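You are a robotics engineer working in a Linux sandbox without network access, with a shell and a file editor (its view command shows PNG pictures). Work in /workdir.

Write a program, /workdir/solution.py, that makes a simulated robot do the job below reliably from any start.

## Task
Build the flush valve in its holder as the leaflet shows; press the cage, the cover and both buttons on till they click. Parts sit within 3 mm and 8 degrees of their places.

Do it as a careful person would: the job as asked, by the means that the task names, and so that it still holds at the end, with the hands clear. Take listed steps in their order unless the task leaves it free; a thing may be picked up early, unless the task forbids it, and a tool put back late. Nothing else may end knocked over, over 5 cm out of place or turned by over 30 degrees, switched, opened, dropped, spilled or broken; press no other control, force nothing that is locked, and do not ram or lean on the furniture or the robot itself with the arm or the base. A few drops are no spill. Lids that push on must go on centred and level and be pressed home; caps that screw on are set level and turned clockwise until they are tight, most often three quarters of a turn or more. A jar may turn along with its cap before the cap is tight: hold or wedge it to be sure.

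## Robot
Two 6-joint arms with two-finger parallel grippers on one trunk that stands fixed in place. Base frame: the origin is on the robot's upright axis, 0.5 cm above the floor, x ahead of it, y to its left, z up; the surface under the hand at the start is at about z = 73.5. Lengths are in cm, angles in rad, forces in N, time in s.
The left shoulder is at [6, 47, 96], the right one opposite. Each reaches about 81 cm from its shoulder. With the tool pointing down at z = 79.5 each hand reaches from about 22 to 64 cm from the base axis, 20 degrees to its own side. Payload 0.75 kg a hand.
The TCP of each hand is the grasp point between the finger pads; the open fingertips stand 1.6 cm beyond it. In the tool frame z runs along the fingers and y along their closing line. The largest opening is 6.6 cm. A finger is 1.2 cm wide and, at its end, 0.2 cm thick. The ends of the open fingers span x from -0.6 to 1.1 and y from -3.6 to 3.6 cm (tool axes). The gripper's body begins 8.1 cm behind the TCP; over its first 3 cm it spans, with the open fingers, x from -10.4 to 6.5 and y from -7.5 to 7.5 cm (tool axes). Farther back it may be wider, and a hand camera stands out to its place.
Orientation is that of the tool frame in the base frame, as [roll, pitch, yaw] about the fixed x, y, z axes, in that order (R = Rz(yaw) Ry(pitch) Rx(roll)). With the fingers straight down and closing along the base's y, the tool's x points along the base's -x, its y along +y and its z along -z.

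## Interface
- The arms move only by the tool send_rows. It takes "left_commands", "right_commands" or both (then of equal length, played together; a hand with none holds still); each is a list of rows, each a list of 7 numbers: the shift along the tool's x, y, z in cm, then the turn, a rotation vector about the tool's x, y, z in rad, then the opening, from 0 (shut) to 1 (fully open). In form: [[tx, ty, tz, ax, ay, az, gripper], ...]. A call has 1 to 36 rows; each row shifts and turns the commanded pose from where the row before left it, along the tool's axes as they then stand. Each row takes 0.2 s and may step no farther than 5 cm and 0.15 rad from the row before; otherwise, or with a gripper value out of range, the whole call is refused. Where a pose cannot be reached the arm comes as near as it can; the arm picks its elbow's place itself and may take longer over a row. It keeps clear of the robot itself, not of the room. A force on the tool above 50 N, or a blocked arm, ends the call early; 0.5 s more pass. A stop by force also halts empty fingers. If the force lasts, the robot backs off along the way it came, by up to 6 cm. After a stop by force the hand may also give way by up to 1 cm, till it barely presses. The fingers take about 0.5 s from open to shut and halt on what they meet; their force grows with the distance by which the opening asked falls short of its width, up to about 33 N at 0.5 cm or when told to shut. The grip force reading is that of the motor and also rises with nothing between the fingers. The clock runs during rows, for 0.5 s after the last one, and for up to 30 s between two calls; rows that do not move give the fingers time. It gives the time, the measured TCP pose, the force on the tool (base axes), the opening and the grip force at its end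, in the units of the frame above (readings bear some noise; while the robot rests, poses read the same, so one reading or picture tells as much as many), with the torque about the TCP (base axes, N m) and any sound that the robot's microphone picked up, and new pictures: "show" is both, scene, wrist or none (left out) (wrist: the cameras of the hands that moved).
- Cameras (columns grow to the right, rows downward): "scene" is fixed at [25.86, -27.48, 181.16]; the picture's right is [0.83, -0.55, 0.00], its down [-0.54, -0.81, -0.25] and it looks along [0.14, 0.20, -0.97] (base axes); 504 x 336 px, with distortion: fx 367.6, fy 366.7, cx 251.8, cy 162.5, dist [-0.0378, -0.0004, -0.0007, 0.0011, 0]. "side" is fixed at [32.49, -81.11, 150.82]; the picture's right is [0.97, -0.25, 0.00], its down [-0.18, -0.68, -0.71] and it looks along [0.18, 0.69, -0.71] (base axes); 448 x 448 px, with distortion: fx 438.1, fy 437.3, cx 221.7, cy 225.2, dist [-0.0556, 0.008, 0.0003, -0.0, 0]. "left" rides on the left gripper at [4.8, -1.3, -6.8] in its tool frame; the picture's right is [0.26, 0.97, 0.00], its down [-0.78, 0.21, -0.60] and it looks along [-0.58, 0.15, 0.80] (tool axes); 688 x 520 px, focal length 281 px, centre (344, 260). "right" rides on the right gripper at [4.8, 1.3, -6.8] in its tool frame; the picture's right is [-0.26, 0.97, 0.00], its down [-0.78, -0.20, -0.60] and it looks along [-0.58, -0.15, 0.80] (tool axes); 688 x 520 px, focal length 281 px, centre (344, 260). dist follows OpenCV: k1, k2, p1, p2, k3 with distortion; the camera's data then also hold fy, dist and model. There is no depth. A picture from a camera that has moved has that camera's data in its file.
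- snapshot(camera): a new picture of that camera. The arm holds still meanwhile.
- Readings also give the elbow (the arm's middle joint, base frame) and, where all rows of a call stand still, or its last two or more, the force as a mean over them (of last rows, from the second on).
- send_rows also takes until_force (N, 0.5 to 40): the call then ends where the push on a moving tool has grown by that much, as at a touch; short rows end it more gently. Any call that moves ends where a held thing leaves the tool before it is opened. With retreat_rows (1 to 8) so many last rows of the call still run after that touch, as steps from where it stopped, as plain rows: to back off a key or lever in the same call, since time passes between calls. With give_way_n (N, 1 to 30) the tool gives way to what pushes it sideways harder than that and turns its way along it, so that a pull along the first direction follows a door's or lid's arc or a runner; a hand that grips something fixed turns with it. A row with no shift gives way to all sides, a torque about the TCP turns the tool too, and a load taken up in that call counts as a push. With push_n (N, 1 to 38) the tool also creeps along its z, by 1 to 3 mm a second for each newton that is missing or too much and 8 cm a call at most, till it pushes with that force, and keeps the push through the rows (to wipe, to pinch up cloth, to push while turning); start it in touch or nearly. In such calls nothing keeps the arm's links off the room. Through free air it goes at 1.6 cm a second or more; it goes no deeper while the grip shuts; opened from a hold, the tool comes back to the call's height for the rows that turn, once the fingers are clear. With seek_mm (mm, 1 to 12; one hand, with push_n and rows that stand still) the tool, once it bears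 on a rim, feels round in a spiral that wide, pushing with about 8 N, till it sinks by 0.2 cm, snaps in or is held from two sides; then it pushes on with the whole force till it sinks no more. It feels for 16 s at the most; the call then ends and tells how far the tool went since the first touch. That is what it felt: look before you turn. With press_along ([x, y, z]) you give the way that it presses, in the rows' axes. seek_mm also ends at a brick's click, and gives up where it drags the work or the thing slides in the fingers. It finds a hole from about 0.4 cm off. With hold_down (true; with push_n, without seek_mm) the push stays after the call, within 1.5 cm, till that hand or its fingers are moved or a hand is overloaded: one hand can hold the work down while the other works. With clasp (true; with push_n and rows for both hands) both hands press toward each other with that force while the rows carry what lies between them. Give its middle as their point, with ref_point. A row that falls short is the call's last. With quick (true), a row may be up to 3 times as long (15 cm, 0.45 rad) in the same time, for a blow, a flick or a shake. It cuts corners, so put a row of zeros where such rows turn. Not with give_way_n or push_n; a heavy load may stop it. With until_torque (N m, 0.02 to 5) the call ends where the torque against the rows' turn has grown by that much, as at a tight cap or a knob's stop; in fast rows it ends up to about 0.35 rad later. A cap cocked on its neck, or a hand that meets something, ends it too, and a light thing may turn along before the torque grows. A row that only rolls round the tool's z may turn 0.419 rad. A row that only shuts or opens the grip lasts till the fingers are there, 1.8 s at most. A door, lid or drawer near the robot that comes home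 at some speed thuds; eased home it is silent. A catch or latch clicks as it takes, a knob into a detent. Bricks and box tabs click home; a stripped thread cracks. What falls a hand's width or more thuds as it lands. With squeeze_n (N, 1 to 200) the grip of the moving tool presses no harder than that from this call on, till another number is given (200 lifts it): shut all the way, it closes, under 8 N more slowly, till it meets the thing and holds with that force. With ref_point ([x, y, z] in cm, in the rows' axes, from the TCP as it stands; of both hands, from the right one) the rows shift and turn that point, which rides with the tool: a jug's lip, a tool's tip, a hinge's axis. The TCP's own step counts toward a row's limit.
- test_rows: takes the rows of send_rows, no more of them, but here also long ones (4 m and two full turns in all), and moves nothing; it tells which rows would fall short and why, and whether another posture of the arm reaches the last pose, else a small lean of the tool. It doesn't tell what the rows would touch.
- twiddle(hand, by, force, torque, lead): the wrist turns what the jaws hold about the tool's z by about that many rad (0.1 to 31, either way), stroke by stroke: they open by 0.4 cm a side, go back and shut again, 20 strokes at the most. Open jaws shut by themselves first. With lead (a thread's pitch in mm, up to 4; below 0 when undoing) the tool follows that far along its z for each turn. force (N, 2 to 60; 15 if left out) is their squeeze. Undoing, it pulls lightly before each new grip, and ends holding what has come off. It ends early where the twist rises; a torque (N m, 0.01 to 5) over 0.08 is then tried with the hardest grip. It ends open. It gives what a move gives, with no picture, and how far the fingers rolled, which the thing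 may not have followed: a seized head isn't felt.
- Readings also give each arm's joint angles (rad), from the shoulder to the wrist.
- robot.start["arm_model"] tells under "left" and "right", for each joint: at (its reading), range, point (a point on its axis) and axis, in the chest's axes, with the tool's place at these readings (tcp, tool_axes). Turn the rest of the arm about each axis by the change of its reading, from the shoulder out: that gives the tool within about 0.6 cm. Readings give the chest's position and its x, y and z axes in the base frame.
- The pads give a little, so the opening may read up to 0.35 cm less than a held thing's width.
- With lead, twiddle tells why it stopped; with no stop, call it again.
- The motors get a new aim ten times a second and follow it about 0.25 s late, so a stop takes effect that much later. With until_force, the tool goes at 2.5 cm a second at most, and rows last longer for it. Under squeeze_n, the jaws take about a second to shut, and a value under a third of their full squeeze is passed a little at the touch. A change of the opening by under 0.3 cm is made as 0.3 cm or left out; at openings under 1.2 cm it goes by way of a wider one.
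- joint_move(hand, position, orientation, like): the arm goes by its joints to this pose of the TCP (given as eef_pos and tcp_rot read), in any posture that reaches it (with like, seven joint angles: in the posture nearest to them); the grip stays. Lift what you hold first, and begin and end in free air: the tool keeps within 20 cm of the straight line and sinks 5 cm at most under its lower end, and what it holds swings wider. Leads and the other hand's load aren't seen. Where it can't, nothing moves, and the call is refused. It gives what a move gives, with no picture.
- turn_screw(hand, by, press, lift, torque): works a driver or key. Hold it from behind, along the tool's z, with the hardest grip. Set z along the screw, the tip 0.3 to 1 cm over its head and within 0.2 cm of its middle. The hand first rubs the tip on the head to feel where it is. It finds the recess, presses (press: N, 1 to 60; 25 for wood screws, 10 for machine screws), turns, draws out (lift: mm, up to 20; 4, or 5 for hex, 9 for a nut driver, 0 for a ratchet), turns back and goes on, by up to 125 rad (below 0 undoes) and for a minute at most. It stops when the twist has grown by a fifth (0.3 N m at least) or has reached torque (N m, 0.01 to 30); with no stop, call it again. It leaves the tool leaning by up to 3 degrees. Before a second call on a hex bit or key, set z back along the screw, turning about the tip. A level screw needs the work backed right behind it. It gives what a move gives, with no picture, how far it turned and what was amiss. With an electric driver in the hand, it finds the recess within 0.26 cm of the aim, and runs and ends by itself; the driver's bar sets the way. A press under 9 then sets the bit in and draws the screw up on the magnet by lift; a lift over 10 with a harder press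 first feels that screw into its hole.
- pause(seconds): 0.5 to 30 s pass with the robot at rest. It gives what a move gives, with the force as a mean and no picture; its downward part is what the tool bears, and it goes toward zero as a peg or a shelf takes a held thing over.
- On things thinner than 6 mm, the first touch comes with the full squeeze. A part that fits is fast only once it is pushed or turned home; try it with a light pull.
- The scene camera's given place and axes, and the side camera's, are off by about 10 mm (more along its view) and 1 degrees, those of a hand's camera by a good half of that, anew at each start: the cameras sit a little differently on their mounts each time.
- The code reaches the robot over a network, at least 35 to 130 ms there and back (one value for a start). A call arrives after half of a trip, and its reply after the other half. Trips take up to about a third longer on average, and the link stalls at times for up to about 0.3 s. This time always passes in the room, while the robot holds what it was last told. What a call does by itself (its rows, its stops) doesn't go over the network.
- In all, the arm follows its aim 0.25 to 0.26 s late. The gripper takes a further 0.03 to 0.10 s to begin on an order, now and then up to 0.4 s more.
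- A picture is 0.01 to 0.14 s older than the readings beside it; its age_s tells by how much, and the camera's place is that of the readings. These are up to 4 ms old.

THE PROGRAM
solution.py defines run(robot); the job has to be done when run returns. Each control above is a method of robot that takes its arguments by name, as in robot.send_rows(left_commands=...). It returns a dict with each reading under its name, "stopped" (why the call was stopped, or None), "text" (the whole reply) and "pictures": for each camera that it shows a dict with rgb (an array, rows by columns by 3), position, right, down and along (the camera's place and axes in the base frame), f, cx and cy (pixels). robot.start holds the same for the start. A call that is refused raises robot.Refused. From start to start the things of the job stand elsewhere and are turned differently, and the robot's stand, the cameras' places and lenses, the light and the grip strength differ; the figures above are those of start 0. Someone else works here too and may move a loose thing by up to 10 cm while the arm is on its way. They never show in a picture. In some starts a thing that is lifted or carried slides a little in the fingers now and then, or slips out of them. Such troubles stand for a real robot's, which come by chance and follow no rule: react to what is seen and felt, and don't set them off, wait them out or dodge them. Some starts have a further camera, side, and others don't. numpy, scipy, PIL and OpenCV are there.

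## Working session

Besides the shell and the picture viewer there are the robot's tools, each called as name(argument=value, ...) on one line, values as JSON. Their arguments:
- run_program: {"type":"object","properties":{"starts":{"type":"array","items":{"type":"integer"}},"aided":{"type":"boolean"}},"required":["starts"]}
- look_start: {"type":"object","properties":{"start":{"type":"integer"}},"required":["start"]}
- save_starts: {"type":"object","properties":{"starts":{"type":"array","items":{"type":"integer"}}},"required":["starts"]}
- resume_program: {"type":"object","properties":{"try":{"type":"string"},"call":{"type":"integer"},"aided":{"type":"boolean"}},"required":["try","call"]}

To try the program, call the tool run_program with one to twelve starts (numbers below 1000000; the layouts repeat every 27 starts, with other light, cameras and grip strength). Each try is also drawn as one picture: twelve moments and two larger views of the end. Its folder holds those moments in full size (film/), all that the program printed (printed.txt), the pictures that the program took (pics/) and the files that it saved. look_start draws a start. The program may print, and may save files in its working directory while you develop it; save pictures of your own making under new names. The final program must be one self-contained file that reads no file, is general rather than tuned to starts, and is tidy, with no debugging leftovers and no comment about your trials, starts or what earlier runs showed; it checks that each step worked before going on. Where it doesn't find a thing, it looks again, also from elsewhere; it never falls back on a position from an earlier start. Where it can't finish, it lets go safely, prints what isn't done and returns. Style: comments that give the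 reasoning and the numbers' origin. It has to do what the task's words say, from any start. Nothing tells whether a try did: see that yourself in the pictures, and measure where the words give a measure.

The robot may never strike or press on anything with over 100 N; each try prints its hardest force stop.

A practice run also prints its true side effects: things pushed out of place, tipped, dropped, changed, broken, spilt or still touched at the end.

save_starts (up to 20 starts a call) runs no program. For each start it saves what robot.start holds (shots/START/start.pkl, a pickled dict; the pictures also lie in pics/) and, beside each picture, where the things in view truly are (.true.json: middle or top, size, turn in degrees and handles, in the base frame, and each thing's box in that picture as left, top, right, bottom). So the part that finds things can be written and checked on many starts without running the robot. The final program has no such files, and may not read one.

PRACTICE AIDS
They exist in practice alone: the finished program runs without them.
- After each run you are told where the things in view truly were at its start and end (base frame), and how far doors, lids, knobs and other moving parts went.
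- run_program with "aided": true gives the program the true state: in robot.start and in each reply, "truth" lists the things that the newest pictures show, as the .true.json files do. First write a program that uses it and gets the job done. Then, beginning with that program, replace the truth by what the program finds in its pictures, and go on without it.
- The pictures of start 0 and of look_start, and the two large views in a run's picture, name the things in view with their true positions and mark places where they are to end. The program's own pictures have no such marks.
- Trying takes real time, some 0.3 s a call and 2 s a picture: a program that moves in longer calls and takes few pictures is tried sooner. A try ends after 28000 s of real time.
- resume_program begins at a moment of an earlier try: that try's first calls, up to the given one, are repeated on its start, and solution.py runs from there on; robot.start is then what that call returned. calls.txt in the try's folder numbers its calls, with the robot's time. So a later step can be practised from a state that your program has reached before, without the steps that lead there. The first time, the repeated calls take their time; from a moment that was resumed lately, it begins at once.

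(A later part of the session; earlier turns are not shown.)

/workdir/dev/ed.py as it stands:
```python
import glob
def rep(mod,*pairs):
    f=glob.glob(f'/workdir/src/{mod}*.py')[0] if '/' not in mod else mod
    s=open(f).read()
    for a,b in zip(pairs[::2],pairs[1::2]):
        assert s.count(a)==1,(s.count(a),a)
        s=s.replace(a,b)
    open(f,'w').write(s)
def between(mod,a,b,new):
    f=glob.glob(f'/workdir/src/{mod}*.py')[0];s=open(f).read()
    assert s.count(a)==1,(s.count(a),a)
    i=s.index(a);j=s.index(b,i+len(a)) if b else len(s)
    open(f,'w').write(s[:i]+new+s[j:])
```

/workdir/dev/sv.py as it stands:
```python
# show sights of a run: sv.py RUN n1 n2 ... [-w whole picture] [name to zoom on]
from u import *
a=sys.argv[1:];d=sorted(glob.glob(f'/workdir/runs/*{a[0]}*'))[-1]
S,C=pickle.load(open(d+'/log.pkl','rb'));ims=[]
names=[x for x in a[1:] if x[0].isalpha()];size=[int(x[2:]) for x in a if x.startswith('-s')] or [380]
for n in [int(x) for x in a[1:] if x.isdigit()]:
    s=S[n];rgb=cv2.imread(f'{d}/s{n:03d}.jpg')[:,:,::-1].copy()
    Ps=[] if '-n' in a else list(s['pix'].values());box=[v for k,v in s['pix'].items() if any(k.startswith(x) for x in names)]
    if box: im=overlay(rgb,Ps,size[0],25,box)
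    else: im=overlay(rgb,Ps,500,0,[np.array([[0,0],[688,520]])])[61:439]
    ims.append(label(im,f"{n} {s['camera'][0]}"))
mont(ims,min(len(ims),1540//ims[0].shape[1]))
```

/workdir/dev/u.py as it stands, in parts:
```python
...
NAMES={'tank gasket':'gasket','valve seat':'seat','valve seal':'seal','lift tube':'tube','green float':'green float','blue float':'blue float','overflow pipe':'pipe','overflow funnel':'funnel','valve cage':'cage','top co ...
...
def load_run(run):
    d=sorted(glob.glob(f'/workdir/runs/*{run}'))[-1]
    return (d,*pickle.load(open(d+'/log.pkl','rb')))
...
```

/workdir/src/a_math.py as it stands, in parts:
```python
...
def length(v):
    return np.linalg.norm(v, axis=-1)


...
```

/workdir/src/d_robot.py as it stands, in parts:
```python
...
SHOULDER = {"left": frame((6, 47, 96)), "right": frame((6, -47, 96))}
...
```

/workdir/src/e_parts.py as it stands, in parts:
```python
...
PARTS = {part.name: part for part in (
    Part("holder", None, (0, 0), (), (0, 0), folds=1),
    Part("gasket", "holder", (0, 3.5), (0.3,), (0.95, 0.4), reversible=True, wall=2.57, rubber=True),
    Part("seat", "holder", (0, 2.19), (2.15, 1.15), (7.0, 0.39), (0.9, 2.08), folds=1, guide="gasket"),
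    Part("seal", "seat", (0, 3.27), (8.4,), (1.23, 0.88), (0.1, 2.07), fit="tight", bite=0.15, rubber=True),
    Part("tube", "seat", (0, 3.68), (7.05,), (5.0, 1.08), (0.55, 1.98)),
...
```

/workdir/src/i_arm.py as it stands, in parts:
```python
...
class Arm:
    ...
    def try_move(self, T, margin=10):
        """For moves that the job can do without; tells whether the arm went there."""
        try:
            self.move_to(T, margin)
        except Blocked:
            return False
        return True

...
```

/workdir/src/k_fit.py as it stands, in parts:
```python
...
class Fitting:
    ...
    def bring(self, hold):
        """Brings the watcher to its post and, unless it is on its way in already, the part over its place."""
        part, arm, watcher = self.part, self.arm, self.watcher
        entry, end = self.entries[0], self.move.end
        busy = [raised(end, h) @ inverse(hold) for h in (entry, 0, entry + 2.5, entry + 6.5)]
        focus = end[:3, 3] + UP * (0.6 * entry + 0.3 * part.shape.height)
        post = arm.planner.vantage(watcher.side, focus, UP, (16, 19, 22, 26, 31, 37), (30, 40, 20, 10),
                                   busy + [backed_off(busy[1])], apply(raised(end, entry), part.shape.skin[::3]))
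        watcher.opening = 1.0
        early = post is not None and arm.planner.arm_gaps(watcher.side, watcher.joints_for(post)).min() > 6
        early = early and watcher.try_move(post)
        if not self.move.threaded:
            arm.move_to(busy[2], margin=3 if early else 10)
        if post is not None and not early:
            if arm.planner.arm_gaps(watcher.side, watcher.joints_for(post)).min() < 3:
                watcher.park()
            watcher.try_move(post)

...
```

```bash
cd /workdir && sed -n 630,668p runs/035_start326/calls.txt | cut -c1-220; python3 dev/sv.py 035_start326 216 217 218 219 220 221 -s300; cat dev/u.py; cat dev/debug_tail.py | head -70
```

```text
630 898.8 s send_rows
631 900.8 s send_rows
632 900.9 s snapshot
633 901.2 s snapshot
634 905.3 s send_rows
635 908.7 s send_rows
636 912.2 s send_rows
637 915.6 s send_rows
638 915.7 s snapshot
639 915.8 s snapshot
640 923.8 s send_rows
641 931.6 s send_rows
642 932.4 s send_rows
643 932.5 s snapshot
644 932.7 s snapshot
645 934.9 s send_rows
646 936.3 s send_rows
647 937.5 s send_rows
648 938.7 s send_rows
649 939.9 s send_rows
650 943.5 s send_rows
651 946.1 s send_rows
652 947.7 s send_rows
653 949.0 s send_rows
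654 950.6 s send_rows
655 952.3 s send_rows
656 953.4 s send_rows
657 954.8 s send_rows
658 956.2 s send_rows
659 957.6 s send_rows
660 959.0 s send_rows
661 960.0 s send_rows
662 962.6 s send_rows
663 964.6 s send_rows
664 966.6 s send_rows
665 966.7 s snapshot
666 967.0 s snapshot
667 973.5 s send_rows
668 975.0 s send_rows
import sys; sys.path[:0]=['/workdir/dev','/workdir/src']
import json,os,time,glob,pickle
from mont import *
from h_plan import *
np.set_printoptions(precision=2,suppress=True,linewidth=170)
NAMES={'tank gasket':'gasket','valve seat':'seat','valve seal':'seal','lift tube':'tube','green float':'green float','blue float':'blue float','overflow pipe':'pipe','overflow funnel':'funnel','valve cage':'cage','top cover':'cover','big button':'big button','small button':'small button'}
def tool(r,h): return frame(r[h+'_eef_pos'],Rotation.from_euler('xyz',r[h+'_tcp_rot']).as_matrix())
def feed(w,r):
    for h in SHOULDER: w.read_arm(h,joints_for(inverse(SHOULDER[h])@tool(r,h)),r[h+'_finger_gap'])
def fresh(r):
    w=World();feed(w,r)
    for h in SHOULDER: w.put(h+' camera',inverse(tool(r,h))@Picture(r['pictures'][h]).given,spread((.35,.35,.7),.4*DEG),h)
    return w
def truths(s):
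    tr={}
    for f in glob.glob(f'/workdir/shots/{s}/pics/*.true.json'):
        j=json.load(open(f))
        for t in (j if isinstance(j,list) else j['things']): tr[NAMES.get(t['name'],t['name'])]=t
    return tr
def overlay(rgb,Ps,S=400,pad=15,box=None):
    P=np.concatenate(Ps if box is None else box); lo=P.min(0)-pad;hi=P.max(0)+pad;c=(lo+hi)/2;k=S/(hi-lo).max()
    A=np.array([[k,0,S/2-k*c[0]],[0,k,S/2-k*c[1]]])
    im=cv2.warpAffine((255*(rgb/255)**0.7).astype(np.uint8),A,(S,S),flags=cv2.INTER_CUBIC)
    for P,col in zip(Ps,[(255,255,0),(0,255,255),(255,0,255),(0,255,0),(255,128,0)]*9):
        for p in P@A[:,:2].T+A[:,2]: cv2.circle(im,tuple((p*16).astype(int)),12,col,-1,cv2.LINE_AA,4)
    return im
def picture_of(d,s): return Picture(dict(rgb=cv2.imread(f"{d}/s{s['n']:03d}.jpg")[:,:,::-1],f=s['f'],cx=s['centre'][0],cy=s['centre'][1],position=(0,0,0),right=(1,0,0),down=(0,1,0),along=(0,0,1)))
def true_world(w,tr):
    tr={NAMES.get(k,k):t for k,t in tr.items()}
    k=(tr['pipe']['size'][2]+tr['seat']['size'][2]+tr['cage']['size'][2])/(12.08+11.67+9.06)
    z=np.mean([t['centre'][2]-t['size'][2]/2 for n,t in tr.items() if n in PARTS and n!='cage'])
    w.put('scale',np.array([k]),np.eye(1)*.002**2);w.put('robot',frame(-z*UP),spread((0,0,.02),0))
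    for n,t in tr.items():
        if n in PARTS and n!='cage':
            T=PARTS[n].resting(rot_z(t['yaw']*DEG),np.array(t['centre']),k);w.put(n,T,w.footing(PARTS[n],T,.03,.3*DEG));w.missing.discard(n)

def load_run(run):
    d=sorted(glob.glob(f'/workdir/runs/*{run}'))[-1]
    return (d,*pickle.load(open(d+'/log.pkl','rb')))
def world_of(s,after=True):
    import copy
    w=World();w.__dict__.update(copy.deepcopy(s['before']))
    if after: w.__dict__.update(copy.deepcopy(s['after']))
    return w
def planner_of(S,n=-1):
    w0=world_of(S[29]);pl=Planner(world_of(S[n]));pl.table=[w0.pose(k)[:2,3] for k in w0.things+list(SHOULDER)]
    return pl


# ======================= development only =======================
import pickle, time, traceback, os, sys
np.set_printoptions(precision=2, suppress=True, linewidth=220)
LOG = []
STATE = dict(calls=0, t=0.0, pics=0, truth={})
T0 = time.time()
def note(*a):
    LOG.append(" ".join((f"{STATE['calls']} " + ' '.join(str(np.round(x, 1)) if isinstance(x, np.ndarray) else f'{x:.2f}' if isinstance(x, (float, np.floating)) else str(x) for x in a)).replace("[ ", "[").split()))
class Spy:
    def __init__(s, robot): s.robot = robot; s.start = robot.start; s.Refused = robot.Refused
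    def __getattr__(s, k):
        def f(**kw):
            STATE['calls'] += 1
            r = getattr(s.robot, k)(**kw)
            STATE['t'] = r.get('time_s', STATE['t'])
            for t in r.get('truth', []): STATE['truth'][t['name']] = t
            extra = {n: v for n, v in r.items() if v and not n.startswith(('left', 'right', 'chest')) and n not in ('text', 'time_s', 'truth', 'pictures', 'taken', 'stops so far')}
            if extra: note('   !!', extra)
            CALLS.append((STATE['calls'], k, kw, {n: v for n, v in r.items() if n not in ('pictures',)}))
            return r
        return f
CALLS = []
SIGHTS = []
def _snap(w): return {k: (v.copy() if hasattr(v, 'copy') else v) for k, v in w.__dict__.items()}
_review, _search = Sight.review, Sight.search
def review(self, *a, **k):
    before = _snap(self.world)
    out = _review(self, *a, **k)
    n = len(SIGHTS)
    cv2.imwrite(f's{n:03d}.jpg', self.picture.rgb[:, :, ::-1], [cv2.IMWRITE_JPEG_QUALITY, 97, cv2.IMWRITE_JPEG_SAMPLING_FACTOR, cv2.IMWRITE_JPEG_SAMPLING_FACTOR_444])
    after = _snap(self.world); after.pop('cov')
    SIGHTS.append(dict(n=n, call=STATE['calls'], camera=self.camera, f=self.picture.f, centre=self.picture.centre, before=before, after=after, truth=dict(STATE['truth']),
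                       pix={k: f._pixels()[0].astype(np.float32) for k, f in self.fits.items() if f.support}, sup={k: (f.support, f.surprise, f.amount) for k, f in self.fits.items() if f.support}))
    note(f'   #{n}', self.camera[0], len(self.seen), ' '.join(f"{k}:{f.support:.2f}/{f.surprise:.1f}" for k, f in self.fits.items() if f.support and f.amount > 30 and (f.merit < .4 or f.surprise > 4.5 or self.world.parent[k] in SHOULDER)))
    return out
def search(self, *a):
    m = set(self.world.missing); t = time.time(); _search(self, *a)
    if m - self.world.missing: note('   found', [(n, round(float(self.world.trust[n]), 2)) for n in m - self.world.missing], 'missing', len(self.world.missing) if len(self.world.missing) > 3 else self.world.missing, time.time() - t)
Sight.review, Sight.search = review, search
_run = run
def run(robot):
    try:
        _run(Spy(robot))
    except Exception:
        note(traceback.format_exc()); print(traceback.format_exc()[-600:])
    note('sim', STATE['t'], 'real', time.time() - T0, 'pictures', len(SIGHTS))
    print(LOG[-1])
    open('log.txt', 'w').write('\n'.join(LOG) + '\n')
    pickle.dump((SIGHTS, CALLS), open('log.pkl', 'wb'))
```

View /tmp/a.png

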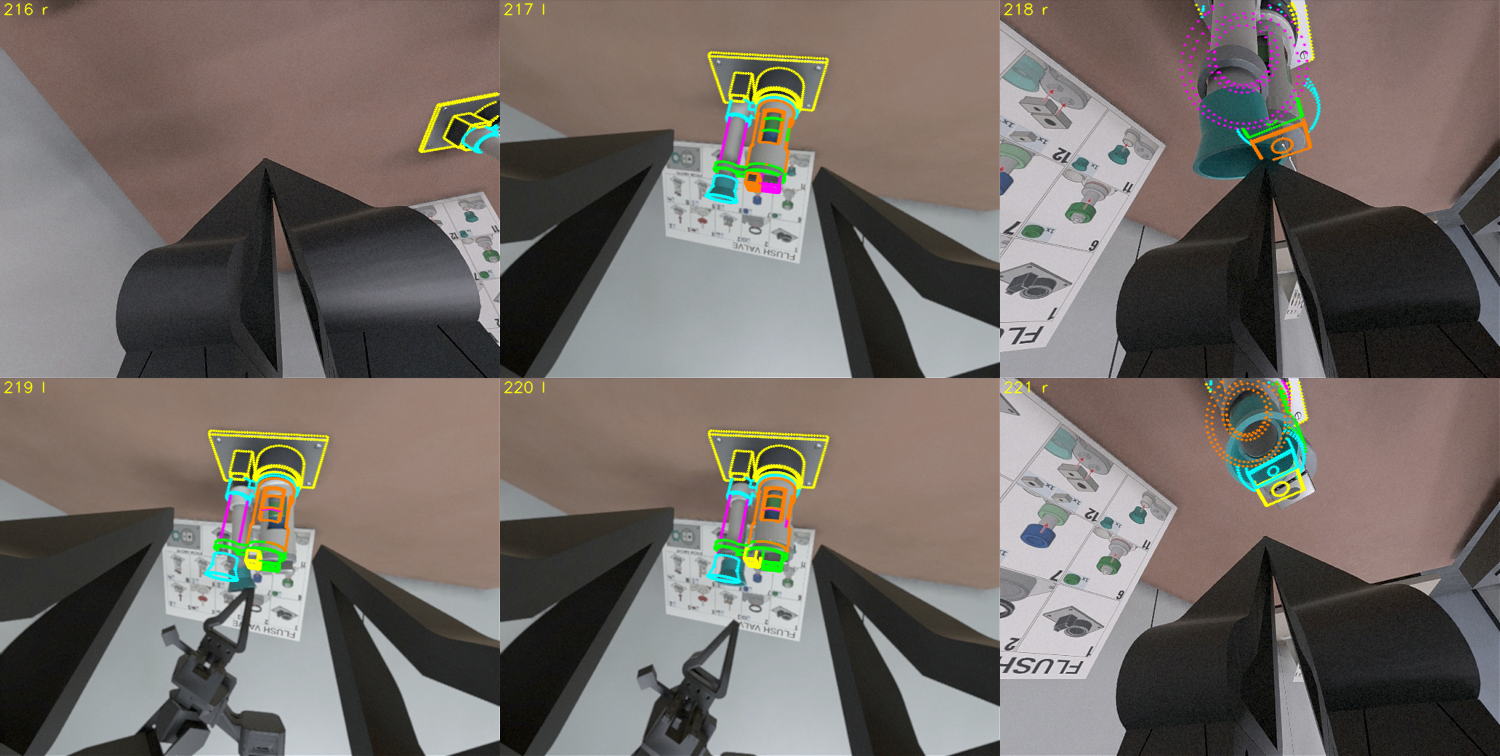

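```bash
cd /workdir && cat src/i_arm.py
```

```text
from h_plan import *  #DEV


# ---------------------------------------------------------------------------
# Driving an arm. Its joints are soft and stick, so it is steered by joint.
# ---------------------------------------------------------------------------
# From moving the empty arm to and fro: a joint sags for each cm of its lever, and only
# turns once its aim leads by its friction, which also grows with the lever.
SAG_PER_CM, FRICTION_PER_CM = 0.023 * DEG, 0.013 * DEG
FRICTION = np.array([0.28, 0.05, 0.1, 0.15, 0.08, 0.28]) * DEG


class Setback(Exception):
    """A step didn't work out; the part in question is tried again from a fresh look."""


class Blocked(Setback):
    """A move can't be made; nothing has moved."""


class Arm:
    def __init__(self, robot, planner, arms, side):
        self.robot, self.planner, self.arms, self.side = robot, planner, arms, side
        self.world = world = planner.world
        self.lost, self.opening, self.width, self.sight = False, 1.0, 0.0, None
        self.read(robot.start)
        self.forget_aim()
        self.mount = inverse(self.reading(robot.start, side)) @ Picture(robot.start["pictures"][side]).given
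        # The description gives about 5 mm, more along the view, and half a degree.
        world.put(side + " camera", self.mount, spread((0.35, 0.35, 0.7), 0.4 * DEG), side)

    @property
    def q(self):
        return self.world.joints[self.side]

    @property
    def pose(self):
        return self.world.pose(self.side)

    @property
    def gap(self):
        return self.world.gap[self.side]

    @property
    def other(self):
        return self.arms[OTHER[self.side]]

    @property
    def held(self):
        return next((name for name in PARTS if self.world.parent[name] == self.side), None)

    @property
    def gripping(self):
        """Whether the fingers are still about as far apart as when they shut on the part."""
        return not self.lost and self.gap > max(self.width - 0.6, 0.6 * self.width)

    @staticmethod
    def reading(reply, side):
        return frame(reply[side + "_eef_pos"], Rotation.from_euler("xyz", reply[side + "_tcp_rot"]).as_matrix())

    def read(self, reply):
        self.reply = reply
        if any(sound in str(reply.get("heard")) for sound in ("snap", "click")):
            self.world.clicked.add(self.world.in_work)
        for side, shoulder in SHOULDER.items():
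            self.world.read_arm(side, joints_for(inverse(shoulder) @ self.reading(reply, side)),
                                reply[side + "_finger_gap"])

    def forget_aim(self):
        """Guesses the motors' aim from the joints; the next two trips through free air will correct it."""
        self.aim, self.unsure = self.q + SAG_PER_CM * levers(self.q), 2
        # lean: which way each joint bears against its friction (-1 to 1); drift: the lead left unexplained.
        self.lean, self.drift = np.zeros(6), np.zeros(6)

    def play(self, aims, **options):
        """Sends one row for each set of joint aims."""
        aims = np.clip(aims, *AIM_RANGE)
        for first in range(0, len(aims), 36):
            poses = tool_at(np.vstack([self.aim, aims[first:first + 36]]))
            rows = [[*offset(A, B).tolist(), self.opening] for A, B in zip(poses, poses[1:])]
            self.read(self.robot.send_rows(**{self.side + "_commands": rows}, **options))
            self.aim = aims[first:first + 36][-1]
            if self.reply["stopped"] or "out of reach" in self.reply["text"]:
                # A stop puts the commands of both arms back to where they stand.
                for arm in self.arms.values():
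                    arm.forget_aim()
                self.lost |= "left the tool" in str(self.reply["stopped"])
                raise Setback(f"the {self.side} arm fell short ({self.reply['stopped'] or 'out of reach'})")

    def drive(self, path, pace):
        """Goes through joint aims at up to pace cm a row, easing in and out."""
        path = np.vstack([self.aim, path])
        knots = np.linspace(0, len(path) - 1, 4 * len(path))
        path = np.transpose([np.interp(knots, np.arange(len(path)), joint) for joint in path.T])
        poses = tool_at(path)
        steps = inverse(poses[:-1]) @ poses[1:]
        # Effort is counted in rows; 0.12 rad keeps a row inside the limit of 0.15.
        effort = np.max([length(steps[:, :3, 3]) / pace, length(rotvec_of(steps[:, :3, :3])) / 0.12,
                         np.abs(np.diff(path, axis=0)).max(1) / 0.22], 0)
        effort = np.r_[0, np.cumsum(1e-6 + effort)]
        count = int(np.ceil(effort[-1] + min(effort[-1], 2)))
        speed = np.minimum(3, np.minimum(np.arange(count) + 1, count - np.arange(count)))
        marks = np.cumsum(speed) / speed.sum() * effort[-1]
        self.play(np.transpose([np.interp(marks, effort, joint) for joint in path.T]))

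    def follow(self, path, pace, push=None, trip=False):
        """Brings the joints through these angles by aiming ahead of them.

        With push the tool is expected to touch something, and bears down with that many newtons.
        """
        path = np.vstack([self.q, path])
        sag, friction = SAG_PER_CM * levers(path), FRICTION + FRICTION_PER_CM * np.abs(levers(path))
        aims = path + sag + self.drift
        for k in range(1, len(path)):
            self.lean = np.clip(self.lean + 6 * (path[k] - path[k - 1]) / friction[k], -1, 1)
            aims[k] += self.lean * friction[k]
        if push:
            aims -= push * (adjoint(frame(-PAD)) @ jacobian(self.q))[:3].T @ self.pose[2, :3] / STIFFNESS
        self.drive(aims[1:], pace)
        if push is None:
            lead = self.aim - self.q - sag[-1]
            felt = np.clip((lead - self.drift + 4 * (self.q - path[0])) / friction[-1], -1, 1)
            self.lean = np.where(np.ptp(path, axis=0) < DEG, felt, self.lean)
            unexplained = lead - self.lean * friction[-1]
            # A trip ends in free air, so what is left over there can only be an error in the aim.
            if trip and (self.unsure > 0 or length(jacobian(self.q)[:3] @ unexplained) > 1):
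                note("   aim", unexplained / DEG)  #DEV
                self.aim, self.drift, self.unsure = self.aim - unexplained, np.zeros(6), self.unsure - 1
            else:
                # Each move also has a scatter of its own, so only half of what is seen is put down to drift.
                # What amounts to over a centimetre is no drift but a touch, which must not grow into a push.
                drift = np.clip((self.drift + unexplained) / 2, -2.5 * DEG, 2.5 * DEG)
                self.drift = drift / max(length(jacobian(self.q)[:3] @ drift), 1)

    def joints_for(self, T):
        """The joints may go a little beyond the range that plans keep to, and stay as far out as they are."""
        q, leeway = self.world.joints_for(self.side, T), np.array([5, 1, 12, 5, 8, 5]) * DEG
        if np.any((q < np.minimum(LOWEST - leeway, self.q - DEG)) | (q > np.maximum(HIGHEST + leeway, self.q + DEG))):
            raise Blocked(f"the {self.side} arm can't reach there")
        return q

    def slide(self, T, pace=1.0, push=None):
        """Moves the tool in a straight line."""
        here = self.pose
        way = offset(here, T)
        shares = np.linspace(0, 1, 2 + int(length(way[:3]) / 0.3))[1:]
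        self.follow(self.joints_for(np.array([here @ nudge(s * way) for s in shares])), pace, push)

    def settle(self, T, point=PAD, within=0.1, tries=4):
        """Nudges the arm until a point of the tool frame is where the pose T puts it; height counts less."""
        for _ in range(tries):
            miss = apply(T, point) - apply(self.pose, point)
            if length(miss * (1, 1, 0.3)) < within:
                break
            # Going back up a little would only turn the shoulder's great friction round.
            self.slide(raised(T, -np.clip(miss[2], 0, 2 * within)), 3.0)
        note("   settle", _, miss * 10, offset(self.pose, T)[3:] / DEG, "drift", self.drift / DEG)  #DEV

    def move_to(self, T, margin=10):
        """Goes through the air. The other arm, if idle, makes way when it is within margin of the goal."""
        q = self.joints_for(T)
        gaps = self.planner.arm_gaps(self.side, q)
        if margin and not self.other.held and (gaps.min() < 2.5 or gaps[-1] < margin):
            self.other.park()
        path = self.planner.way(self.side, q)
        if path is None:
            raise Blocked(f"the {self.side} arm's way is blocked")
        self.follow(path, 3.0 if self.held else 4.5, trip=True)

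    def try_move(self, T, margin=10):
        """For moves that the job can do without; tells whether the arm went there."""
        try:
            self.move_to(T, margin)
        except Blocked:
            return False
        return True

    def park(self):
        """Draws the hand back high before its own shoulder."""
        self.move_to(frame(SHOULDER[self.side][:3, 3] * (1, 0.9, 0) + (24, 0, 28), leaning(0, 5 * DEG)), margin=0)

    def set_gap(self, gap, **options):
        self.opening = float(np.clip(gap / WIDEST, 0, 1))
        self.play(np.array([self.aim]), **options)

    def look(self, search=False, fingers=False):
        """Takes a picture and learns what it can from it."""
        picture = Picture(self.robot.snapshot(camera=self.side)["pictures"][self.side])
        # The arm creeps on for a moment after a move; the picture's own place is the newest reading.
        tool = inverse(SHOULDER[self.side]) @ picture.given @ inverse(self.mount)
        self.world.read_arm(self.side, joints_for(tool), self.gap)
        self.sight = Sight(self.world, picture, self.side)
        self.sight.read(search, fingers)
        return self.sight

    def check_hold(self, shift, angle):
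        """Sees how the held part sits; it may have slid between the pads and pivoted round their closing line.

        Gives False if it should be in plain view but can't be made out.
        """
        world, name = self.world, self.held
        if not self.gripping:
            raise Setback("it has left the fingers")
        before = world.value[name]
        A = adjoint(inverse(before) @ frame(PAD))
        world.loosen(name, A @ spread((shift, shift / 3, shift), (angle / 2, angle, angle / 2)) @ A.T)
        sight = self.look()
        # Where it is hidden from this camera, the other one has to tell.
        if sight.fits[name].merit < 0.45 and sight.fits[name].amount > 30:
            world.put(name, before, A @ spread((0.3, 0.05, 0.3), (2 * DEG, 12 * DEG, 2 * DEG)) @ A.T, self.side)
            fit = sight.follow(name, [np.r_[A @ (x, 0, z, 0, pivot * DEG, 0), 0] for pivot in (0, -12, 12, -24, 24)
                                      for x, z in ((0, 0), (0, 0.6), (0.5, 0.2), (-0.5, 0.2))])
            note("refit in hand", fit.support, fit.surprise)  #DEV
            if fit.merit <= 0.4:
                return False
        change = offset(before, world.value[name]) / np.repeat([.1, DEG], 3)  #DEV
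        if np.abs(change).max() > 1.2: note("in hand change", change, self.gap)  #DEV
        return True

    def shut(self, squeeze):
        self.set_gap(0, squeeze_n=squeeze)
        self.width, self.lost = self.gap, False

    def back_off(self, share=1.0):
        """Draws the hand up and back along the fingers; where the joints don't allow that, the shoulder lifts it."""
        try:
            self.slide(backed_off(self.pose, share), 1.2)
        except Blocked:
            self.follow(self.q - np.outer((1, 2, 3, 4), np.eye(6)[1]) * DEG, 1.2)

    def let_go(self, parent):
        """Opens the fingers and backs the hand away; the part rides on parent from now on."""
        self.world.hand_over(self.held, parent)
        self.set_gap(self.width + SPARE)
        # Tips that have dropped past the rim of a wider part below would wedge on it and lift the
        # valve out of its holder. So they go straight up first, and open wider if they grip anything.
        with contextlib.suppress(Blocked):
            self.slide(raised(self.pose, 0.6), 0.6)
        if self.reply[self.side + "_gripper_force"] > 5:
            self.set_gap(WIDEST)
        self.back_off(0.9)
```

```bash
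cd /workdir && cat > /tmp/a.py <<'E'
from u import *
d,S,C=load_run('035_start326')
for n,k,kw,r in C:
    if 628<=n<=650:
        print(n,k,[a for a in kw if 'commands' in a],len(kw.get('left_commands',kw.get('right_commands',[]))),r.get('left_eef_pos'),r.get('right_eef_pos'),r.get('right_force'),r.get('stopped'))
for n in range(215,224):
    t=S[n]['truth']
    print(n,[(k[:9],np.array(t[k]['centre']),t[k].get('tilt')) for k in ('overflow funnel','small button','valve seat')])
E
dev/py /tmp/a.py
```

```text
628 send_rows ['left_commands'] 5 [48.91, -5.45, 91.14] [34.05, -10.84, 93.46] [-0.6, -2.4, 0.4] None
629 send_rows ['left_commands'] 8 [48.94, -5.64, 91.27] [34.05, -10.84, 93.46] [-0.9, -2.5, 0.3] None
630 send_rows ['left_commands'] 8 [48.97, -5.7, 92.48] [34.05, -10.84, 93.46] [-1.0, -2.7, 1.0] None
631 send_rows ['left_commands'] 7 [48.68, -3.52, 96.32] [34.05, -10.84, 93.46] [-1.2, -2.3, 0.6] None
632 snapshot [] 0 None None None None
633 snapshot [] 0 None None None None
634 send_rows ['left_commands'] 16 [31.08, 42.55, 101.45] [34.05, -10.84, 93.46] [-0.8, -3.1, 1.0] None
635 send_rows ['right_commands'] 14 [31.06, 42.58, 101.44] [48.68, -6.97, 98.29] [-7.1, -5.0, -2.2] None
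636 send_rows ['right_commands'] 14 [31.06, 42.58, 101.44] [30.06, -42.04, 101.31] [2.4, 1.5, 1.9] None
637 send_rows ['left_commands'] 14 [31.03, -3.57, 94.29] [30.03, -42.13, 101.26] [2.4, 0.3, 1.3] None
638 snapshot [] 0 None None None None
639 snapshot [] 0 None None None None
640 send_rows ['right_commands'] 36 [31.04, -3.63, 94.35] [39.49, -24.63, 97.06] [-2.7, -2.3, -0.9] None
641 send_rows ['right_commands'] 36 [31.04, -3.63, 94.35] [49.73, -6.18, 93.74] [-5.5, -5.8, 5.1] None
642 send_rows ['right_commands'] 1 [31.04, -3.63, 94.35] [49.89, -5.97, 93.75] [-5.3, -5.9, 5.9] None
643 snapshot [] 0 None None None None
644 snapshot [] 0 None None None None
645 send_rows ['right_commands'] 7 [31.04, -3.63, 94.35] [50.14, -5.87, 93.76] [1.8, -1.5, 18.8] None
646 send_rows ['right_commands'] 4 [31.04, -3.63, 94.35] [50.02, -5.94, 93.74] [-4.8, -5.8, 17.6] None
647 send_rows ['right_commands'] 3 [31.04, -3.63, 94.35] [50.13, -5.92, 93.73] [-2.3, -4.7, 20.5] None
648 send_rows ['right_commands'] 3 [31.04, -3.63, 94.35] [50.08, -5.97, 93.71] [1.5, -1.9, 20.0] None
649 send_rows ['right_commands'] 3 [31.04, -3.63, 94.35] [49.94, -6.06, 93.68] [-5.0, -8.0, 18.3] None
650 send_rows ['right_commands'] 15 [31.04, -3.63, 94.35] [50.16, -5.94, 93.68] [-1.1, -3.4, 21.0] None
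215 [('overflow ', array([48.9, -9.3, 90.3]), 0), ('small but', array([49.1, -5.7, 88.9]), 0), ('valve sea', array([49.1, -6.3, 81.4]), 0)]
216 [('overflow ', array([48.9, -9.3, 90.3]), 0), ('small but', array([49.1, -5.7, 88.9]), 0), ('valve sea', array([49.1, -6.3, 81.4]), 0)]
217 [('overflow ', array([48.9, -9.3, 90.3]), 0), ('small but', array([49.1, -5.7, 88.9]), 0), ('valve sea', array([49.1, -6.3, 81.4]), 0)]
218 [('overflow ', array([50.5, -7.2, 91.4]), 20), ('small but', array([50.5, -4. , 89.3]), 10), ('valve sea', array([49.7, -5.6, 82.1]), 10)]
219 [('overflow ', array([50.5, -7.2, 91.4]), 20), ('small but', array([50.5, -4. , 89.3]), 10), ('valve sea', array([49.7, -5.6, 82.1]), 10)]
220 [('overflow ', array([48.7, -8. , 90.9]), 6), ('small but', array([48.6, -4.5, 89.2]), 6), ('valve sea', array([49. , -5.8, 81.8]), 6)]
221 [('overflow ', array([48.7, -8. , 90.9]), 6), ('small but', array([48.6, -4.5, 89.2]), 6), ('valve sea', array([49. , -5.8, 81.8]), 6)]
222 [('overflow ', array([48.7, -8. , 90.9]), 6), ('small but', array([48.6, -4.5, 89.2]), 6), ('valve sea', array([49. , -5.8, 81.8]), 6)]
223 [('overflow ', array([48.7, -8. , 90.9]), 6), ('small but', array([48.6, -4.5, 89.2]), 6), ('valve sea', array([49. , -5.8, 81.8]), 6)]
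```

```bash
cd /workdir && cat > /tmp/e.py <<'E'
from ed import *
rep('k_',"""        early = early and watcher.try_move(post)
""","""        # Without a margin, the working hand is never sent away to make room for the watcher.
        early = early and watcher.try_move(post, margin=0)
""","""            watcher.try_move(post)
""","""            watcher.try_move(post, margin=0)
""")
E
dev/py /tmp/e.py; grep -n "try_move\|move_to" src/*.py; cat src/h_plan.py
```

```text
src/i_arm.py:159:    def move_to(self, T, margin=10):
src/i_arm.py:170:    def try_move(self, T, margin=10):
src/i_arm.py:173:            self.move_to(T, margin)
src/i_arm.py:180:        self.move_to(frame(SHOULDER[self.side][:3, 3] * (1, 0.9, 0) + (24, 0, 28), leaning(0, 5 * DEG)), margin=0)
src/j_scout.py:34:                arm.move_to(T)
src/j_scout.py:77:                arm.move_to(T)
src/k_fit.py:127:        early = early and watcher.try_move(post, margin=0)
src/k_fit.py:129:            arm.move_to(busy[2], margin=3 if early else 10)
src/k_fit.py:133:            watcher.try_move(post, margin=0)
src/k_fit.py:230:        arm.move_to(backed_off(over_top()))
src/l_job.py:51:                    arm.move_to(T)
src/l_job.py:56:            if not arm.try_move(backed_off(before @ planner.grips(part)[move.grip], 1.2)):
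src/l_job.py:109:        arm.move_to(raised(T, 4) @ inverse(world.value[part.name]))
src/l_job.py:165:            if post is not None and arm.try_move(post, margin=4):
from g_sight import *  #DEV


# ---------------------------------------------------------------------------
# Planning: which hand takes a part how, where it changes its grip, from where
# the other hand watches, and the way through the air.
# ---------------------------------------------------------------------------
# Costs are in the units of strain(); setting a part down and taking it again is worth this many.
REGRIP = 2.0
# Open fingers stand this much wider than their part: several times the arm's scatter on each side.
SPARE = 1.8
# A part this near to its place's axis is on its way in, or lies on its lead-in.
OVER_PLACE = 1.5
# The line of sight, in a hand's camera, through the half of its picture that the fingers leave free.
BESIDE_FINGERS = unit(np.array([0, -0.42, 1]))
Move = collections.namedtuple("Move", "side grip end final threaded")


def crowding(distance, least, ample):
    """0 with ample room, 1 at the least that will do, infinite below."""
    return np.where(distance < least, np.inf, (np.maximum(ample - distance, 0) / (ample - least)) ** 2)


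def backed_off(T, share=1.0):
    """A tool pose on the way to or from a grip: up, and back along the fingers."""
    return raised(T @ frame(-4 * share * UP), 3 * share)


def lowest(poses, points):
    """The heights of a frame's points over the table, for a stack of its poses."""
    return poses[..., 2, :3] @ points.T + poses[..., 2, 3:]


class Planner:
    def __init__(self, world):
        self.world = world
        self.table = []

    def obstacles(self, without=()):
        """Surface points of the things that aren't in a hand."""
        world = self.world
        return np.concatenate([np.empty((0, 3))] + [
            apply(world.pose(name), SHAPES[name].skin * world.scale) for name in world.things
            if name not in without and world.parent[name] not in SHOULDER])

    def arm_points(self, side):
        return np.concatenate([apply(T, shape.skin) for name, (shape, T, _) in self.world.solids().items()
                               if name.startswith(side) or self.world.parent.get(name) == side]
                              + [apply(self.world.pose(side), hand_shapes(WIDEST)[2].corners)])

    def bodies(self, side, q):
        """The shapes of hand and forearm, each with its poses at a stack of joint angles."""
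        links = [self.world.pose(side + " shoulder") @ F for F in joint_frames(q + self.world.value[side + " offsets"])]
        return (hand_shapes(WIDEST)[2], links[5]), (LINK, links[2])

    def arm_room(self, side, q, points):
        return np.min([shape.distance(poses, points) for shape, poses in self.bodies(side, q)], 0)

    def arm_gaps(self, side, goal):
        """How far an arm stays from the other one, at each step of the direct way to some joint angles."""
        return self.arm_room(side, np.linspace(self.world.joints[side], goal, 15), self.arm_points(OTHER[side]))

    def body_room(self, side, tools, hand):
        """The hand must clear the robot's body both truly and by the readings, which the robot goes by."""
        return np.minimum(body_room(inverse(self.world.pose("robot")) @ tools, hand),
                          body_room(SHOULDER[side] @ tool_at(self.world.joints_for(side, tools)), hand))

    def grips(self, part):
        """The tool in the part's frame, for each azimuth and tilt."""
        scale = self.world.scale
        return frame(part.grip_points * scale, leaning(AZIMUTHS, TILTS)) @ frame(part.aside * scale - PAD)

    def opening(self, half_width):
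        return min(2 * half_width * self.world.scale + SPARE, WIDEST)

    @functools.lru_cache(maxsize=None)
    def grip_costs(self, part):
        """Infinite where anything but the pads would touch the part."""
        costs, grips = np.full(AZIMUTHS.shape, np.inf), self.grips(part)
        for half_width in np.unique(part.half_widths):
            these = part.half_widths == half_width
            hand = hand_shapes(2 * half_width * self.world.scale + 0.6)[2]
            costs[these] = np.where(hand.distance(grips[these], part.shape.skin * self.world.scale) > 0.22, 0, np.inf)
        # What is right before the hand's lens runs out of the picture, and is placed poorly.
        from_lens = KDTree(part.shape.skin * self.world.scale).query((grips @ frame(LENS))[..., :3, 3])[0]
        return costs + part.cocking + 2 * crowding(from_lens, 1.5, 5)

    def reach_costs(self, side, part, pose, obstacles=None, heights=(0.0,), push=0, askew=False):
        """The cost of each grip on a part at a pose, and at heights above it.

        push is a force that the joints must have room to aim for; askew allows any grip on a box.
        """
        tools = pose @ self.grips(part)
        q = [self.world.joints_for(side, T) for T in (tools, raised(tools, heights[-1]), backed_off(tools))]
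        costs = self.grip_costs(part) + np.max(strain(np.array(q)), 0)
        if push:
            costs += crowding(HIGHEST[1] - (q[0] - push * levers(q[0]) / STIFFNESS)[..., 1], 2 * DEG, 6 * DEG)
        costs += 3 * part.askew + part.half_widths if askew else np.where(part.askew, np.inf, 0)
        # With the camera on top the hand hides the work from the other one.
        costs += 0.5 * (tools[..., 2, 0] > 0.2)
        # Pads that close on a slant set a round part rolling when they lose it.
        costs += 4 * tools[..., 2, 1] ** 2
        for half_width in np.unique(part.half_widths):
            hand = hand_shapes(self.opening(half_width))[2]
            these = (part.half_widths == half_width) & np.isfinite(costs)
            # Only the fingertips may come close to the table; the grip is then taken a little higher.
            room, tips = lowest(tools[these], hand.corners), hand.corners[:, 2] > 1
            costs[these] += 0.3 * crowding(room[:, tips].min(-1), -0.1, 0.3) + crowding(room[:, ~tips].min(-1), 0.8, 3)
            these &= np.isfinite(costs)
            costs[these] += 2 * crowding(np.min([self.body_room(side, backed_off(tools[these], share), hand)
                                                 for share in (0, 0.6, 1.2)], 0), 0.4, 2)
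            these &= np.isfinite(costs)
            if obstacles is not None and these.any():
                near = obstacles[length(obstacles - pose[:3, 3]) < 26]
                shut = hand_shapes(2 * half_width * self.world.scale)[2]
                room = ([shut.distance(raised(tools[these], h), near) for h in heights]
                        + [hand.distance(backed_off(raised(tools[these], heights[0]), s), near) for s in (0, 0.4, 1)])
                costs[these] += 2.5 * crowding(np.min(room, 0), 0, 2.5) + 12 * crowding(np.min(room, 0), 0, 0.4)
                if push:
                    # Fingers that come to rest on a neighbour take the push off the part.
                    costs[these] += 1.5 * (shut.distance(raised(tools[these], -0.25), near) < 0)
        return costs

    def free_spots(self, part):
        """Roomy places on the table to set a part down: near either arm, and between them."""
        spots = np.stack(np.meshgrid(np.arange(26, 56, 2.0), np.arange(-40, 41, 2.0)), -1).reshape(-1, 2)
        known = ConvexHull(self.table).equations
        spots = spots[np.max(spots @ known[:, :2].T + known[:, 2], 1) < 0]
        others = self.obstacles((part.name,))[::3, :2]
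        room = np.array([length(others - spot).min() for spot in spots])
        room -= length((part.shape.skin - part.shape.middle)[:, :2]).max()
        picks = {int(np.argmax(np.minimum(room, 7) - 0.25 * length(spots - wish) - 99 * (room < 2)))
                 for wish in ((30, 0), (36, 12), (36, -12), (38, 26), (38, -26))}
        return spots[[k for k in picks if room[k] >= 2]]

    def next_move(self, part, goal, penalties):
        """The first leg of the cheapest way to the goal: side, grip, and where that leg ends.

        It ends at the goal itself, or where the part is set down to be taken differently. If no
        way is found, it is fetched nearer and turned toward upright; that leg's end is left open.
        """
        world, sides = self.world, list(SHOULDER)
        obstacles = self.obstacles((part.name,))

        def costs(pose, *more, **options):
            return np.array([self.reach_costs(side, part, pose, *more, **options) for side in sides])

        if part.reversible:
            # Of a lying part's two like ends, the one nearer to the robot is to go up.
            T = world.pose(part.name)
            nearest = min((S[:3, 3] for S in SHOULDER.values()), key=lambda p: length(p - T[:3, 3]))
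            if T[:3, 2] @ (nearest - T[:3, 3]) < 0:
                world.relabel(part.name, about(part.shape.middle * world.scale, rot_x(np.pi)))
        T = world.pose(part.name)
        start = costs(T, obstacles) + penalties
        # A part that is on its way in is pushed on as it sits; it is neither turned nor set down.
        # One that has tipped over on a short lead-in is lifted off like a loose one.
        tipped = part.entries[0] < 3 and goal[:3, 2] @ T[:3, 2] < np.cos(20 * DEG)
        threaded = not world.loose(part.name) and length(offset(goal, T)[:2]) < OVER_PLACE and not tipped
        goal = part.turned_like(goal, T) if threaded else goal
        # Fitting needs more care than fetching. Turns that leave the part looking the same will do.
        exact = 1.5 * costs(goal, obstacles, np.linspace(0.8, part.entries[0] + 2.5, 3), HARDEST_PUSH * part.tight)
        # A hand that comes from the other arm's side leaves that one little room to watch.
        fingers = (goal @ self.grips(part))[..., :2, 2]
        exact += [np.maximum(fingers @ unit((goal - SHOULDER[OTHER[side]])[:2, 3]), 0) ** 2 for side in sides]
        turns = np.arange(0, len(AZIMUTHS), len(AZIMUTHS) // (1 if threaded else part.folds or len(AZIMUTHS)))
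        turned = np.array([np.roll(exact, -k, 1) for k in turns])
        stops = []
        if not threaded and np.min(start + turned.min(0)) > start.min() + exact.min() + REGRIP:
            # It may be set down upright or, if it lies on its side, on that side again.
            rests = [np.eye(3)] + [T[:3, :3]] * bool(world.loose(part.name) and abs(T[2, 2]) < 0.5)
            stops = [part.resting(rot_z(yaw) @ rest, spot, world.scale) for spot in self.free_spots(part)
                     for rest in rests for yaw in np.arange(12) * 30 * DEG]
        tables, checked = [costs(T) for T in stops], set()
        while True:
            # Cost to go for each grip, over up to three stops; obstacles are only checked on the best route.
            layers = [turned.min(0)]
            for _ in range(3 if stops else 0):
                layers.append(np.min([c + np.min(c + layers[-1]) + REGRIP for c in tables], 0))
            depth, *grip = np.unravel_index(np.argmin(start + layers), np.shape(layers))
            first = grip = tuple(grip)
            if not np.isfinite(start[first] + layers[depth][first]):
                # Near the table the tool tilts 45 degrees either way; the rest of a grip's tilt stays with the part.
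                start = costs(T, obstacles, askew=True) + penalties
                start += 15 * np.maximum(np.abs(TILTS - 5 * DEG) - 45 * DEG, 0)
                side, *grip = np.unravel_index(start.argmin(), start.shape)
                note("plan", part.name, sides[side], "askew", AZIMUTHS[tuple(grip)] / DEG, "tilt", TILTS[tuple(grip)] / DEG, start.min(), exact.min())  #DEV
                return None if threaded or np.isinf(start.min()) else Move(sides[side], tuple(grip), None, False, False)
            route = []
            for layer in layers[:depth][::-1]:
                route.append(int(np.argmin([c[grip] + np.min(c + layer) for c in tables])))
                grip = np.unravel_index(np.argmin(tables[route[-1]] + layer), layer.shape)
            if checked.issuperset(route):
                break
            for k in set(route) - checked:
                tables[k] = costs(stops[k], obstacles)
            checked.update(route)
        note("plan", part.name, sides[first[0]], "tilt", round(TILTS[first[1:]] / DEG), "stops", depth, "costs", start[first], layers[depth][first])  #DEV
        spin = AZIMUTHS[turns[turned[(slice(None), *first)].argmin()], 0]
        end = stops[route[0]] if route else goal @ frame(R=rot_z(spin))
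        return Move(sides[first[0]], first[1:], end, not route, threaded)

    def next_press(self, part, penalties):
        """The hand, and its pose, for pressing on the top of a part where it stands."""
        T, obstacles = self.world.pose(part.name), self.obstacles((part.name,))
        costs = penalties + [self.reach_costs(side, part.from_above, T, obstacles, push=HARDEST_PUSH)
                             for side in SHOULDER]
        side, *grip = np.unravel_index(costs.argmin(), costs.shape)
        note("plan press", part.name, side, TILTS[tuple(grip)] / DEG, costs.min((1, 2)))  #DEV
        return Move(list(SHOULDER)[side], tuple(grip), T, True, True) if np.isfinite(costs.min()) else None

    def refuge(self, side, part):
        """Where over the table a hand can let go of its part, so that it comes to rest as upright as can be."""
        world, hand = self.world, hand_shapes(self.world.gap[side] + SPARE)[2]
        grip, leans = inverse(world.value[part.name]), np.arange(-180, 180, 2.5) * DEG
        # The part leans round the pads' closing line.
        turns = rot_y(leans) @ rot_z(np.arctan2(grip[0, 1], grip[1, 1]))
        poses = np.array([part.resting(R, np.zeros(2), world.scale) for R in turns])
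        # Let go, it tips on as long as that lowers its centre of mass; 5 degrees are kept in hand.
        level = lowest(poses, part.shape.skin.mean(0)[None] * world.scale)[:, 0]
        ends = np.arange(len(leans))
        for _ in leans:
            ends = (ends + np.argmin([level.take(ends + k, mode="wrap") for k in (-1, 0, 1)], 0) - 1) % len(leans)
        tilt = np.max([np.roll(np.abs(leans[ends]), k) for k in (-2, 0, 2)], 0)
        drop = np.maximum(0.9 - lowest(poses @ grip, hand.corners[hand.corners[:, 2] < 1]).min(-1), 0)
        drop = np.maximum(drop, 0.1 - lowest(poses @ grip, hand.corners).min(-1))
        fall = drop + level - level[ends]
        # Hard parts would bounce from higher up.
        gentle = (drop < 2 + 2 * part.rubber) & (fall < 5 + part.rubber)
        costs = np.where(gentle, 3 * tilt + 0.7 * fall + 0.3 * np.abs(leans), np.inf)
        best = np.argsort(costs)[:np.isfinite(costs).sum()]
        places = np.array([frame((*spot, 0), rot_z(yaw))
                           for spot in self.free_spots(part) for yaw in np.arange(24) * 15 * DEG])
        for k in best:
            options = places @ raised(poses[k], drop[k])
            tools = options @ grip
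            room = np.minimum(hand.distance(tools, self.obstacles()),
                              self.body_room(side, backed_off(tools, 0.5), hand) - 2)
            effort = strain(world.joints_for(side, tools)) + crowding(room, 0.4, 2.5)
            if effort.min() < 2:
                return options[effort.argmin()]
        return None

    def vantage(self, side, point, ray, distances, slopes, busy=(), watched=None):
        """A tool pose from which the hand's camera sees a point along one of its rays.

        slopes are the tool's tilts to try, in degrees; busy are poses that the other hand will take.
        """
        world = self.world
        slopes = np.multiply(slopes, DEG)
        bearing = np.arctan2(*(point - world.pose(side + " shoulder")[:3, 3])[1::-1])
        azimuths = bearing + np.arange(-75, 76, 15) * DEG
        azimuth, tilt, distance = (a.ravel() for a in np.meshgrid(azimuths, slopes, distances))
        mount = world.value[side + " camera"]
        tools = frame(point, leaning(azimuth, tilt)) @ frame(-mount[:3, 3] - np.outer(distance, mount[:3, :3] @ ray))
        hand = hand_shapes(WIDEST)[2]
        costs = strain(world.joints_for(side, tools)) + 0.1 * distance + 0.5 * np.abs(tilt - slopes[0])
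        costs += crowding(np.min([hand.distance(tools, self.obstacles()), lowest(tools, hand.corners).min(-1),
                                  self.body_room(side, tools, hand)], 0), 2.5, 5)
        solids = [solid for name, solid in world.solids().items() if name in PARTS and world.loose(name)]
        if len(busy):
            other = np.concatenate([apply(T, shape.skin) for shape, poses in self.bodies(
                OTHER[side], world.joints_for(OTHER[side], np.array(busy))) for T in poses])
            free = np.isfinite(costs)
            costs[free] += crowding(self.arm_room(side, world.joints_for(side, tools[free]), other), 4, 7)
            # Two views tell most when they cross squarely.
            costs += 1.5 * (unit(tools[:, :2, 1]) @ unit(busy[0][:2, 1])) ** 2
            solids += [(shape, busy[0], 1) for shape in hand_shapes(world.gap[OTHER[side]])[:2]]
        for k in np.flatnonzero(np.isfinite(costs)) if watched is not None else ():
            back = inverse(tools[k] @ mount)
            hidden = first_hit([(s, back @ T, scale) for s, T, scale in solids], apply(back, watched))[0] < 0.9
            costs[k] += 4 * hidden.mean()
        return tools[costs.argmin()] if np.isfinite(costs.min()) else None

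    def way(self, side, goal):
        """Joint angles from here to a goal, or None: all turn evenly, and the shoulder lifts the hand over things."""
        world, start = self.world, self.world.joints[side]
        count = 3 + int(np.max(np.abs(goal - start) * (60, 60, 45, 15, 20, 10)) / 2.5)
        lifts = np.arange(16) * 0.04
        q = np.linspace(start, goal, count)[:, None] - np.outer(lifts, np.eye(6)[1])
        tools = world.tool_at(side, q.reshape(-1, 6))
        things, arm = self.obstacles(), self.arm_points(OTHER[side])
        bodies = [(hand_shapes(max(world.gap[side], 0))[2], tools)]
        for name in world.things:
            if world.parent[name] == side:
                skin = SHAPES[name].skin * world.scale
                bodies.append((Shape(BLACK, blocks=[block(*zip(skin.min(0), skin.max(0)))]), tools @ world.value[name]))
        room = np.min([[shape.distance(T, things), shape.distance(T, arm) - 2, lowest(T, shape.corners).min(-1),
                        body_room(inverse(world.pose("robot")) @ T, shape)]
                       for shape, T in bodies], (0, 1)).reshape(count, -1)
        toll = 1 + lifts + 3 * np.maximum(3.5 - room, 0) ** 3
        # Cheapest path through the grid of progress and lift; climbing passes every lift on the way.
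        level = np.arange(len(lifts))
        total, choices = np.where(level == 0, 0, np.inf), []
        for column in toll:
            summed = np.cumsum(column) - column / 2
            options = total + np.abs(summed[:, None] - summed) + (column[:, None] + column) / 2
            choices.append(options.argmin(1))
            total = options.min(1)
        cells, leave = [], 0
        for k in range(count - 1, -1, -1):
            enter = choices[k][leave]
            cells += [(k, j) for j in np.linspace(leave, enter, abs(enter - leave) + 1).astype(int)]
            leave = enter
        index = tuple(np.transpose(cells[::-1]))
        # It may begin or end in a tight spot, as long as that doesn't get tighter.
        room, tight = room[index], room[index] < 0.2
        excused = [np.cumprod(tight[::way] & (room[::way] > room[::way][0] - 0.5))[::way] for way in (1, -1)]
        if room.min() < 1.5: note("travel room", room.min(), room[0], room[-1])  #DEV
        return None if np.any(tight & ~np.any(excused, 0)) else q[index]
```

```bash
cd /workdir && cat > dev/knocks.py <<'E'
from u import *
import sys
for d in sorted(sum([glob.glob(f'/workdir/runs/{p}_*') for p in sys.argv[1:]],[])):
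    if not os.path.exists(d+'/log.pkl'): continue
    S,C=pickle.load(open(d+'/log.pkl','rb'))
    out=[];prev={};tilt=0
    for s in S:
        t={NAMES.get(k,k):v for k,v in s['truth'].items()};w=s['before'].get('in_work')
        if 'seat' in t and w not in (None,'gasket','seat'):
            a=t['seat'].get('tilt',0)
            if a>=4>tilt: out.append(f"c{s['call']} [{w}] seat tilt {a}")
            tilt=a
        for k,v in t.items():
            c=np.array(v['centre'])
            if k in prev and k!=w and k in PARTS and length(c-prev[k][0])>0.8 and prev[k][1]!=k: out.append(f"c{s['call']} [{w}] {k} {length(c-prev[k][0]):.1f}")
            if k not in prev or length(c-prev[k][0])>0 or k==w: prev[k]=(c,w)
    F=max(length(np.array(r[h+'_force'])) for n,k,kw,r in C for h in SHOULDER if h+'_force' in r)
    print(d[-12:],round(F),'; '.join(out[:7]))
E
dev/py dev/knocks.py 033 034 035
```

```text
033_start243 34 c111 [seal] green float 2.0; c459 [cover] seat 1.1; c459 [cover] seal 1.0; c459 [cover] tube 1.0; c459 [cover] green float 1.0; c459 [cover] blue float 1.0; c459 [cover] pipe 1.1
033_start270 25 
033_start271 29 
033_start272 26 
033_start273 24 
033_start274 30 
033_start275 18 c460 [funnel] seat 1.0; c460 [funnel] seal 0.9; c460 [funnel] tube 0.9; c460 [funnel] green float 0.9; c460 [funnel] blue float 1.0; c460 [funnel] pipe 1.0; c460 [funnel] cage 1.0
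033_start277 26 
033_start278 41 c235 [seal] tube 8.4
033_start280 32 
033_start281 27 
034_start297 27 
034_start298 41 
034_start299 25 
034_start300 26 
034_start301 19 
034_start302 36 
034_start303 26 c552 [big button] funnel 0.9
034_start304 30 
034_start305 37 
034_start306 26 c380 [pipe] seat 1.3; c380 [pipe] seal 1.3; c380 [pipe] tube 1.5; c380 [pipe] green float 1.4; c380 [pipe] blue float 1.4; c390 [pipe] seat 1.3; c390 [pipe] seal 1.3
034_start309 27 
034_start310 26 
035_start298 30 
035_start324 27 
035_start325 26 
035_start326 39 c643 [small button] seat tilt 10; c643 [small button] seat 1.2; c643 [small button] tube 1.1; c643 [small button] green float 0.9; c643 [small button] blue float 1.3; c643 [small button] pipe 1.8; c643 [small button] funnel 2.9
035_start327 29 
035_start328 31 
035_start329 37 
035_start330 41 
035_start331 27 
035_start332 36 
035_start333 27 
035_start334 27 
```

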